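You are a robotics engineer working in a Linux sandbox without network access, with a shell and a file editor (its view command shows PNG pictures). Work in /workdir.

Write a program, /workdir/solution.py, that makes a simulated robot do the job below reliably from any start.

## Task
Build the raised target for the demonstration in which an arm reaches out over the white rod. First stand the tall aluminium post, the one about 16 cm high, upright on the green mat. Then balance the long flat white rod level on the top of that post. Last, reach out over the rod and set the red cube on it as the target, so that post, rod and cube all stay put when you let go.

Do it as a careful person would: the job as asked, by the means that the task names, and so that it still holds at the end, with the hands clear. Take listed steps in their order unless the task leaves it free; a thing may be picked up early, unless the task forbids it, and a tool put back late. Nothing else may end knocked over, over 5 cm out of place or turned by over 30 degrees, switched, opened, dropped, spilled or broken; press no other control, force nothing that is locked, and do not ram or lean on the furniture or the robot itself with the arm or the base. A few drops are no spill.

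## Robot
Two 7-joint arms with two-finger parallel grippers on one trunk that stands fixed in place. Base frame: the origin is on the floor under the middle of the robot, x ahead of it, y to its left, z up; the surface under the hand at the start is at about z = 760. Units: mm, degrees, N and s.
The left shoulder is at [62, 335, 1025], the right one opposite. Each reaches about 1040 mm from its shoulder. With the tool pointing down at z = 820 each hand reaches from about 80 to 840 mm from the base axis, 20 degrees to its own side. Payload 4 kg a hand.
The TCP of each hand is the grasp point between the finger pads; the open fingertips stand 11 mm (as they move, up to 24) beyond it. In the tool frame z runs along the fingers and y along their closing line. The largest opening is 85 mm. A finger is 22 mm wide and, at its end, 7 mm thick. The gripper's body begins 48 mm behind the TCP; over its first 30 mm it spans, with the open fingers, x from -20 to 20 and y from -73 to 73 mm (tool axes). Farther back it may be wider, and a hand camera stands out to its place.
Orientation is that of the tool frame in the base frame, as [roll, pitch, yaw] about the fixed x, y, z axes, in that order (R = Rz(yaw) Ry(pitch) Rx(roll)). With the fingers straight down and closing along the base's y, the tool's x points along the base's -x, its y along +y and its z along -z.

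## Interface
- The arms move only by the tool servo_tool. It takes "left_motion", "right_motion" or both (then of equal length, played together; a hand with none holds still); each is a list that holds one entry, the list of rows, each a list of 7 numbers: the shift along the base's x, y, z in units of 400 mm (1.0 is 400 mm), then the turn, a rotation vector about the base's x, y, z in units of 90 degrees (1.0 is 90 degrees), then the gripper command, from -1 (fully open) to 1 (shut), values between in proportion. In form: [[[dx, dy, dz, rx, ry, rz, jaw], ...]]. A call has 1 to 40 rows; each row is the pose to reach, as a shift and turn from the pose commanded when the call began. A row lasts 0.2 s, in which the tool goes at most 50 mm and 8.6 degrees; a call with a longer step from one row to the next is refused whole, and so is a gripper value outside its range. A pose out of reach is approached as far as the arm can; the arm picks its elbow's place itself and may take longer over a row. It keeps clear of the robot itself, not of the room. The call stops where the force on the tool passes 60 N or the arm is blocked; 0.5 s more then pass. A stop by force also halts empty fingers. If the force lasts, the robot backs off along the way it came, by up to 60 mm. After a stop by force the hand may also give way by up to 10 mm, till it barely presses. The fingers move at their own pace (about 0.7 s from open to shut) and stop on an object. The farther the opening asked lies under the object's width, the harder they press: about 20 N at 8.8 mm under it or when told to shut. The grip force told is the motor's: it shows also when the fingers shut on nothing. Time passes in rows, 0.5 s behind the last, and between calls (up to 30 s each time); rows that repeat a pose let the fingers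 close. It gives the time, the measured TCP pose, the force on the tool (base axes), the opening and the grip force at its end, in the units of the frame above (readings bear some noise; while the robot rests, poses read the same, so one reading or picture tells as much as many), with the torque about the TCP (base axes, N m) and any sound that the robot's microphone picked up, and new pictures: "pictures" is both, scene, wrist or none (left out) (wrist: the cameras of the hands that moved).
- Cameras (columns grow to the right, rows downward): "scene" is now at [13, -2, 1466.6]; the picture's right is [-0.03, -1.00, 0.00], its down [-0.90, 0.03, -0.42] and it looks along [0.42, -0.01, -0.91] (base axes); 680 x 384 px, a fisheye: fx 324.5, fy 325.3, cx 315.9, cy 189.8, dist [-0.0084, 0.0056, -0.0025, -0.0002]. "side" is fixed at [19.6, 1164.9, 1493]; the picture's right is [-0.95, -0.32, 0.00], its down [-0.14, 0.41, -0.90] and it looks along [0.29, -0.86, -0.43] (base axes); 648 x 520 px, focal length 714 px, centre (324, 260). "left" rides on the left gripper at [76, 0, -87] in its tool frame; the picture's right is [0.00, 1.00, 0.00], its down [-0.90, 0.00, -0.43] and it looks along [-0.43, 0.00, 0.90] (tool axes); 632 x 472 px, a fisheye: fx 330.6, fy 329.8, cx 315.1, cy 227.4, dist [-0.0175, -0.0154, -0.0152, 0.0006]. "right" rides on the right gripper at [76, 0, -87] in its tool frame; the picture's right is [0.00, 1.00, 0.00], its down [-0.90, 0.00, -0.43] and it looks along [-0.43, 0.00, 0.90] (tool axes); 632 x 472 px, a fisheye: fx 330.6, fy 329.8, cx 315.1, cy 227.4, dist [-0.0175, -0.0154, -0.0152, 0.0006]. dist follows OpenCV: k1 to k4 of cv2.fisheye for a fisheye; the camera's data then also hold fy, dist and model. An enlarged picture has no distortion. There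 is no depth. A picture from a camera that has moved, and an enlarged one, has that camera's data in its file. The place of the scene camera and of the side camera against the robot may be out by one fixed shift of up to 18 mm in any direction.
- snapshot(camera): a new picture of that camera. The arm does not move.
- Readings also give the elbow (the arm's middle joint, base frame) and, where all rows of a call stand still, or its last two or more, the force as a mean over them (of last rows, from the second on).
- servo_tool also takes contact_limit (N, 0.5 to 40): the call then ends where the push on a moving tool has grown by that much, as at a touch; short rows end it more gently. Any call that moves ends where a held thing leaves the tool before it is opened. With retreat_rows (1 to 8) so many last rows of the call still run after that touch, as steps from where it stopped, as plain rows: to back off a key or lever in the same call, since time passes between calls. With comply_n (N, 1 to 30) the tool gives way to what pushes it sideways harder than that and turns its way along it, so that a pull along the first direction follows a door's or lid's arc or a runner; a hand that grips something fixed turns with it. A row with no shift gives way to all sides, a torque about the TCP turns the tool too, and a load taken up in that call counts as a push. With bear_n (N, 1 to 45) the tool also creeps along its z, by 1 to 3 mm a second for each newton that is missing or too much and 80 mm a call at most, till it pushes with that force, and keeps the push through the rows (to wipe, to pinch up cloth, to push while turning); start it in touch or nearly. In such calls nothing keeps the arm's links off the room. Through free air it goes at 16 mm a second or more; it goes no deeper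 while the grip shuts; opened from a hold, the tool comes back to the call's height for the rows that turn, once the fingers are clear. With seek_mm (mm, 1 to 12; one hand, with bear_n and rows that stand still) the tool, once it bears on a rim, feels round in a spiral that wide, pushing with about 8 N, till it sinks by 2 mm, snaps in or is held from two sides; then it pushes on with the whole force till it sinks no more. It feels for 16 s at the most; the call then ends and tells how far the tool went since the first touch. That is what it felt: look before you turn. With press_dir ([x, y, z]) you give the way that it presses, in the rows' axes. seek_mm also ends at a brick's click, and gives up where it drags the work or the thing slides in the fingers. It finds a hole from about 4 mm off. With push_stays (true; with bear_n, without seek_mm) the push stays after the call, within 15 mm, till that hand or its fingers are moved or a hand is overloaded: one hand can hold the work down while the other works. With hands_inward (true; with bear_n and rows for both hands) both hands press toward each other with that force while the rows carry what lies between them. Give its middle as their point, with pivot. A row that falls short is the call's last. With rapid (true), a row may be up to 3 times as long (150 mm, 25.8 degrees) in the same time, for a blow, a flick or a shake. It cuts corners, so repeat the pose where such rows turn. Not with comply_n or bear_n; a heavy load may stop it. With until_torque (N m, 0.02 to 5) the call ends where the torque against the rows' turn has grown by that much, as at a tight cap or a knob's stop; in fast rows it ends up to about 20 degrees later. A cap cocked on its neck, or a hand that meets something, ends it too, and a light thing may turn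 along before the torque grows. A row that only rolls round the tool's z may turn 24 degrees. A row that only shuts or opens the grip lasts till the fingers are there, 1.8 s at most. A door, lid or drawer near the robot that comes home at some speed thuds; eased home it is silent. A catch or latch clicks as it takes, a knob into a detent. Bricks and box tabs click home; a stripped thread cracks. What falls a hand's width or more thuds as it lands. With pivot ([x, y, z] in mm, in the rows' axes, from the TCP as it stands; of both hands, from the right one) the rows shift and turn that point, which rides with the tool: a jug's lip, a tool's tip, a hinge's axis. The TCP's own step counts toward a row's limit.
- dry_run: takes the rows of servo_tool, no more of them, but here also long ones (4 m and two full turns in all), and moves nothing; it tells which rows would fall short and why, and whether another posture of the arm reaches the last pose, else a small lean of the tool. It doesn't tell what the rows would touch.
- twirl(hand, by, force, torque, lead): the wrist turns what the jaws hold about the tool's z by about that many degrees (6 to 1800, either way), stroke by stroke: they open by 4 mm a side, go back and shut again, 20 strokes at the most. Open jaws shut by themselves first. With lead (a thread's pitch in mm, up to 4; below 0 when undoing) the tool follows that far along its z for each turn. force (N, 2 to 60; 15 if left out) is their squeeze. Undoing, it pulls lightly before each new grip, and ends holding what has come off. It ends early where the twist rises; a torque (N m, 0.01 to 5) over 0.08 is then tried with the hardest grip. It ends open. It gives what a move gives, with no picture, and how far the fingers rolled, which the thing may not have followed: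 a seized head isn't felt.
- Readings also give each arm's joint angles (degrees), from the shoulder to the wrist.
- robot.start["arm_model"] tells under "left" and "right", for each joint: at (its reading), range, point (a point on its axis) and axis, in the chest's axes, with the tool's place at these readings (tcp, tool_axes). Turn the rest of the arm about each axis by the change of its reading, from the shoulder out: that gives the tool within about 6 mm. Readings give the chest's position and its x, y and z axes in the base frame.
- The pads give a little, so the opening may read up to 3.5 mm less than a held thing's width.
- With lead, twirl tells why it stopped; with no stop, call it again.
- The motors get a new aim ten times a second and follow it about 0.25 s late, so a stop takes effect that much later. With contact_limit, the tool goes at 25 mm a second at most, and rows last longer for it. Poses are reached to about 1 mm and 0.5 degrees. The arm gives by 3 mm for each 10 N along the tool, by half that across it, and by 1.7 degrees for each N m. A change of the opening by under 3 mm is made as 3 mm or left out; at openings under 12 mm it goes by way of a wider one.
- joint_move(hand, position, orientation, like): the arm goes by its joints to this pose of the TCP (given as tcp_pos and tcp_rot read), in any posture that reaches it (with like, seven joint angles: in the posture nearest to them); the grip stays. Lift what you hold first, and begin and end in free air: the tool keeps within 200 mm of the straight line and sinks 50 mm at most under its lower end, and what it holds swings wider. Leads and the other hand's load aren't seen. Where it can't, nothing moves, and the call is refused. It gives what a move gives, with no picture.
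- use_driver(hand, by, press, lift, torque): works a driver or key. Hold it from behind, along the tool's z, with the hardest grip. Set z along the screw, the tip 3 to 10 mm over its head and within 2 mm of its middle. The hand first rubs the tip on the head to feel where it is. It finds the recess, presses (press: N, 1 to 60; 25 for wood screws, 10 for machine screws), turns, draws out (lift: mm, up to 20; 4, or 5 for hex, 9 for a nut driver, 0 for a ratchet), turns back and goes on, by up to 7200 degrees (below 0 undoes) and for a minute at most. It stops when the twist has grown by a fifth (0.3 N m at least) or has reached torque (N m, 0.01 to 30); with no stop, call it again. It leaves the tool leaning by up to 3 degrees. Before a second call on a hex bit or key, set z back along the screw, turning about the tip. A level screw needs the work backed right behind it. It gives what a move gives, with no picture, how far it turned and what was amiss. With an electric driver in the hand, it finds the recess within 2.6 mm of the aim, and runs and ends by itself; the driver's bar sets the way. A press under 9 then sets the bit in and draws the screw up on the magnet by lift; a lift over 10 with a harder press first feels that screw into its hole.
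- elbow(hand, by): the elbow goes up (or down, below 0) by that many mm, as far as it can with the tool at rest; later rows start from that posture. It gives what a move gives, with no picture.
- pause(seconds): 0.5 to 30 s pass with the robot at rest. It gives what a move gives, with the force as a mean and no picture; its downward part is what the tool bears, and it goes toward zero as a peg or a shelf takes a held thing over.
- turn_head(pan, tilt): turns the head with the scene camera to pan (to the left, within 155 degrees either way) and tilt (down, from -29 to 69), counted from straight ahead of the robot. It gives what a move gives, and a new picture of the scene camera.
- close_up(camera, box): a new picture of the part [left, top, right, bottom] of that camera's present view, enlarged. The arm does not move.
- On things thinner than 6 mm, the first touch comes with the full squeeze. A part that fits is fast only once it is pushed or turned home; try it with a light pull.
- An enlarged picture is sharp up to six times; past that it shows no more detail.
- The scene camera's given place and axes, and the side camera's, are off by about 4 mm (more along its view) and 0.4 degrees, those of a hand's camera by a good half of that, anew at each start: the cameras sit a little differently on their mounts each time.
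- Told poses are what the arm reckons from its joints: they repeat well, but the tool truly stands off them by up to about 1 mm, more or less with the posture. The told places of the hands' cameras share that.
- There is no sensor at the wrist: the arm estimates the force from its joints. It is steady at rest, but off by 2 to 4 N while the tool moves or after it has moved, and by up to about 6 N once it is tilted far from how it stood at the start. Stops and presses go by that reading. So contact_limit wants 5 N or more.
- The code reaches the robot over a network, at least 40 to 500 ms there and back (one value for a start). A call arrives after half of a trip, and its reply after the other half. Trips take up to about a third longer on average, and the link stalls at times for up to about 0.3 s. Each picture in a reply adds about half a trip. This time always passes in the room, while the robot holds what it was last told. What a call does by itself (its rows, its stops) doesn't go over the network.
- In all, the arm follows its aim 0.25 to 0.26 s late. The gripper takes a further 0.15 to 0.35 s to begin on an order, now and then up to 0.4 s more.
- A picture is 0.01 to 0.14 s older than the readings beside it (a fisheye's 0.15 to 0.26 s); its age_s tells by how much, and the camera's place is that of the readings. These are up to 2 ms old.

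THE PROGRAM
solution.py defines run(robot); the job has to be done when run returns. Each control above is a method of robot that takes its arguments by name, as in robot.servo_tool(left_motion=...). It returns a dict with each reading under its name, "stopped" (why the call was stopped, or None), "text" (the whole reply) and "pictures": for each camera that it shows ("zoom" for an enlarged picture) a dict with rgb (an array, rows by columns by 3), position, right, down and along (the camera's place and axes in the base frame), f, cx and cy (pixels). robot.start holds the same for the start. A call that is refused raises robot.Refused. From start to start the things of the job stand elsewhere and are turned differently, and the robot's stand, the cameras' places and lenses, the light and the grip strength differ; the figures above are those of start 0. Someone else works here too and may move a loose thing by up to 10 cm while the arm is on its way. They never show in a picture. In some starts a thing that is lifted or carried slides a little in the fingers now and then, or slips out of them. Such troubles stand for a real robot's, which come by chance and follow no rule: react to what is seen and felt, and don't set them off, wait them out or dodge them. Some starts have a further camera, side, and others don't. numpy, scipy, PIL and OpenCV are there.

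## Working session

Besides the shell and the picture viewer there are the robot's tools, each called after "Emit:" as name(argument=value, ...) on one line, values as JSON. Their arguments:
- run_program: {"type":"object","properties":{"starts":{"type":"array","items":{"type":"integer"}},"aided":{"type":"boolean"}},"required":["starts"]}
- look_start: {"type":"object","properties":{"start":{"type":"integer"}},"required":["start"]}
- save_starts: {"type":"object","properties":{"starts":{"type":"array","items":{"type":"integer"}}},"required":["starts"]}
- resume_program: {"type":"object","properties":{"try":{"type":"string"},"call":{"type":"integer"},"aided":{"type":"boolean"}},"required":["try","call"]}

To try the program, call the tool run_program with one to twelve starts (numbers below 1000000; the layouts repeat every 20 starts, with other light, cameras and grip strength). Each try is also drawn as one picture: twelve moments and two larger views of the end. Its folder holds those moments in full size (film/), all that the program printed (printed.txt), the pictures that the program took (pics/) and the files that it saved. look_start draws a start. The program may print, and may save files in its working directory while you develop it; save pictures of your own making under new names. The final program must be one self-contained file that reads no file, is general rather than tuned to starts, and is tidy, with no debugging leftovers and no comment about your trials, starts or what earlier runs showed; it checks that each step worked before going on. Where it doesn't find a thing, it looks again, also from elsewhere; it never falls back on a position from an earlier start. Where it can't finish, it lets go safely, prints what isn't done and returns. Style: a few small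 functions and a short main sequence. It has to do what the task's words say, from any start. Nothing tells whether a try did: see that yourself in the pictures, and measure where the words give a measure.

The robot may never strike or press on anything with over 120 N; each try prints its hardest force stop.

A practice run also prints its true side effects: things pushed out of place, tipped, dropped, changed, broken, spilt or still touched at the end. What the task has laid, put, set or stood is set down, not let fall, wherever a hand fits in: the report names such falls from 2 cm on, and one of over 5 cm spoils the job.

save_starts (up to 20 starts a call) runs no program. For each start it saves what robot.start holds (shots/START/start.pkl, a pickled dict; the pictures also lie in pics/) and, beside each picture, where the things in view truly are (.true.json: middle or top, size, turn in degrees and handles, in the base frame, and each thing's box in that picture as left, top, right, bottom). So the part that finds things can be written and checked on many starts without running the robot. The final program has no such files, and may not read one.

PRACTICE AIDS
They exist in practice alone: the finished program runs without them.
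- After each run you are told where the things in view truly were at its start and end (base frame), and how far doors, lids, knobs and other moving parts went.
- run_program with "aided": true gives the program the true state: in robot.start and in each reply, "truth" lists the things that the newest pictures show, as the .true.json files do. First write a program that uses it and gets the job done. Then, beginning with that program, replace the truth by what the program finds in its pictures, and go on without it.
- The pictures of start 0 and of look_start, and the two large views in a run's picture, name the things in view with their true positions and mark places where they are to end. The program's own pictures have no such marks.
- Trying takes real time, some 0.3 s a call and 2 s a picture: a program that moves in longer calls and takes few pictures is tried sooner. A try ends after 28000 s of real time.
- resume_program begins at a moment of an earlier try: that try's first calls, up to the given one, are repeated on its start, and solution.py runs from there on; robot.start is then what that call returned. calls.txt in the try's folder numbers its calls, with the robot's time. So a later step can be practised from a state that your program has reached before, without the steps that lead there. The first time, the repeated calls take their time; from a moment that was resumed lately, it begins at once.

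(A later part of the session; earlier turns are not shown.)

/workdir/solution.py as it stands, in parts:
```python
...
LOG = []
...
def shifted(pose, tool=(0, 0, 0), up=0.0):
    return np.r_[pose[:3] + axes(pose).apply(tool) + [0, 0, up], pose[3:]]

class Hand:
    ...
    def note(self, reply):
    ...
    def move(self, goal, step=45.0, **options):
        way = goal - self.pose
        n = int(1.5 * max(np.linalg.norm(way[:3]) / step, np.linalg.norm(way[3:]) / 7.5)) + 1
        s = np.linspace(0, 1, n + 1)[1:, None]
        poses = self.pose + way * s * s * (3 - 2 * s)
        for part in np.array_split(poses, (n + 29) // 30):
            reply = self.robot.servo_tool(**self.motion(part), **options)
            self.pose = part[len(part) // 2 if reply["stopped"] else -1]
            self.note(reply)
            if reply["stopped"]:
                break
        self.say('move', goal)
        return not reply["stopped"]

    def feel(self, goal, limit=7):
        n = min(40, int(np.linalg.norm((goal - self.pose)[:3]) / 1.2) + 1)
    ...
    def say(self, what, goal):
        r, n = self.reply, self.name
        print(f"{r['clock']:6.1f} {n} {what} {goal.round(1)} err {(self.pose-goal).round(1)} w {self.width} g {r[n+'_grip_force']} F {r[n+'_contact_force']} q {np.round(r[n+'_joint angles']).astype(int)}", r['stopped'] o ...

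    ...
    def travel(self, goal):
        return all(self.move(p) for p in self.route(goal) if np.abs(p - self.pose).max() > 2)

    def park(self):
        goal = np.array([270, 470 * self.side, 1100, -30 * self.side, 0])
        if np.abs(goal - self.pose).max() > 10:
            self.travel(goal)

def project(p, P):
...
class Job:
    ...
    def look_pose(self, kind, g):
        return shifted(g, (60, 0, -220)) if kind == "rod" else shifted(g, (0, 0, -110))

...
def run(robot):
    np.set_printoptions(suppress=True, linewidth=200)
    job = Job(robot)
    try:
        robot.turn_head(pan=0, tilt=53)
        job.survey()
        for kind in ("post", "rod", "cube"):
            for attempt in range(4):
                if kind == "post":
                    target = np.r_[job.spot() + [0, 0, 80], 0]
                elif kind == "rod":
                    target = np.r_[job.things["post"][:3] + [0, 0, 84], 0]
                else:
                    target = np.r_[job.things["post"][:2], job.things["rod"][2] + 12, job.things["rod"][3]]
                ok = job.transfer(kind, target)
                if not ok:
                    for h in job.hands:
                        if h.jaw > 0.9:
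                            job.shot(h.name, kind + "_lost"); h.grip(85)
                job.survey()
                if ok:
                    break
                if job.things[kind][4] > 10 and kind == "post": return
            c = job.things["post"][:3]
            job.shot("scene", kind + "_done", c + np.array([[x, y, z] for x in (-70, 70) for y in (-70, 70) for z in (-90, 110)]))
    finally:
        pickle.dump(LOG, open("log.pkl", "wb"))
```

View /workdir/dev/a.png

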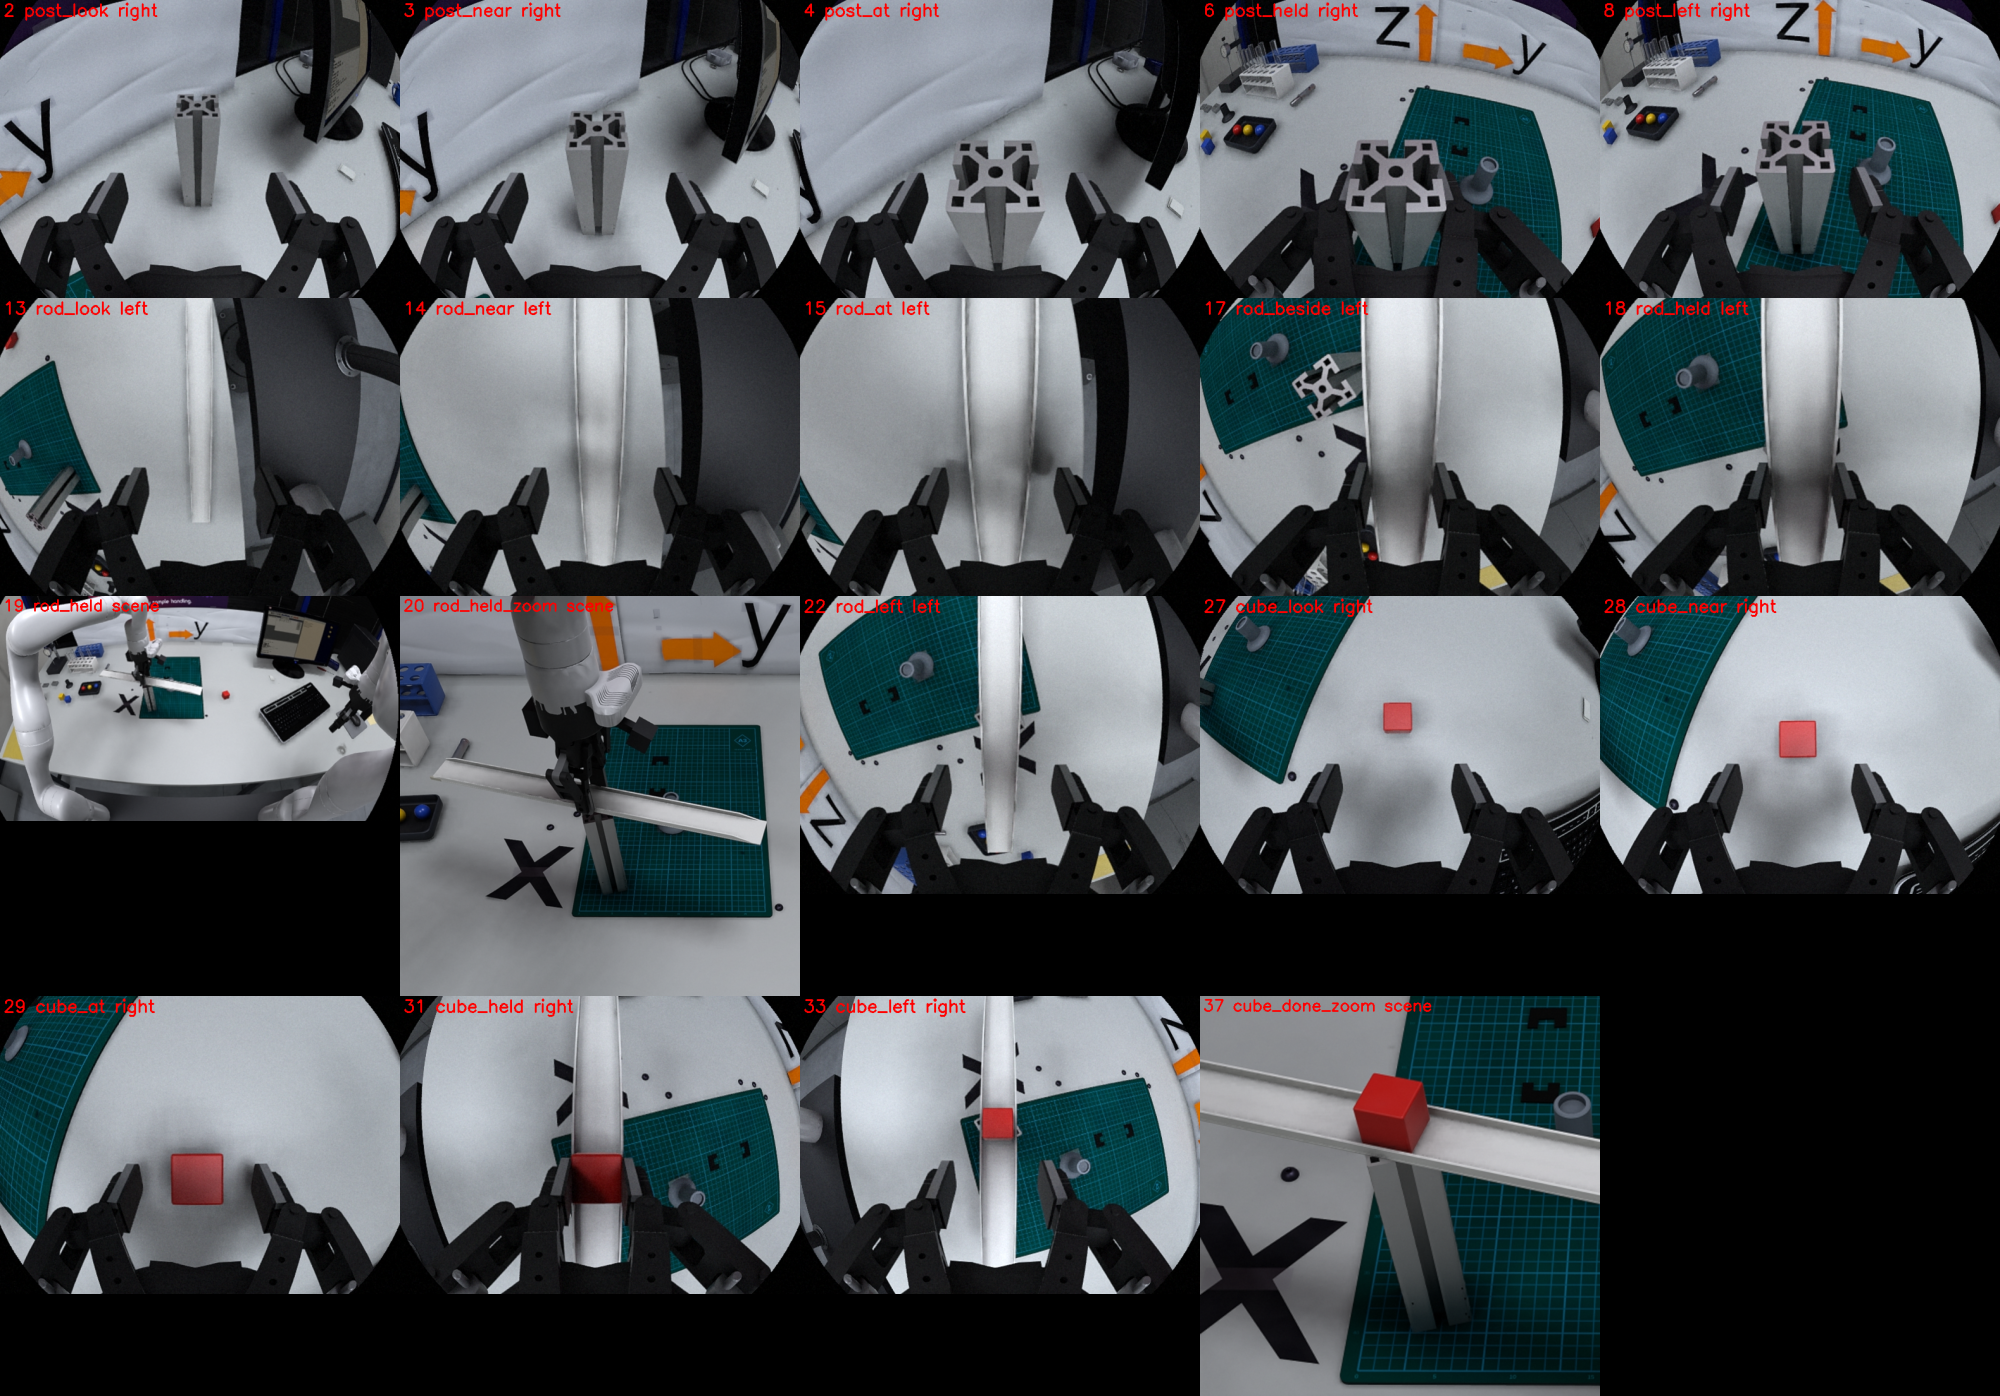

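```bash
cd /workdir; python3 - <<'E'
s=open('solution.py').read()
s=s.replace('''            if reply["stopped"]:
                break
''','''            if reply["stopped"]:
                break
            low = 1200 - reply[self.name + "_elbow"][2]
            if low > 0:
                self.note(self.robot.elbow(hand=self.name, by=low + 150)); self.say("ELBOW %d" % low, self.pose)
''')
s=s.replace('''        goal = np.array([270, 470 * self.side, 1100, -30 * self.side, 0])
        if np.abs(goal - self.pose).max() > 10:
            self.travel(goal)
''','''        goal = np.array([380, 580 * self.side, 1080, 0, 0])
        if np.abs(goal - self.pose).max() > 10:
            self.travel(goal)
            try:
                self.note(self.robot.joint_move(hand=self.name, position=goal[:3].tolist(), orientation=[180, 0, 0], like=[-38, 13, 0, 88, 0, 78, 38]))
            except self.robot.Refused as e:
                print("REFUSED", e)
            self.say("joint", goal)
''')
s=s.replace('''return shifted(g, (60, 0, -220)) if kind''','''return g + [0, 0, 235, 0, 18] if kind''')
s=s.replace('''job.things["rod"][2] + 12''','''job.things["rod"][2] + 13''')
s=s.replace('''q {np.round(r[n+'_joint angles']).astype(int)}", r['stopped'] or '')''','''q {np.round(r[n+'_joint angles']).astype(int)} e {r[n+'_elbow'][2]:.0f}", (r['stopped'] or '')[:130])''')
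s=s.replace('''        pickle.dump(LOG, open("log.pkl", "wb"))''','''        pickle.dump(LOG, open("log.pkl", "wb"))''')
open('solution.py','w').write(s)
E
```

```text
(no output)
```

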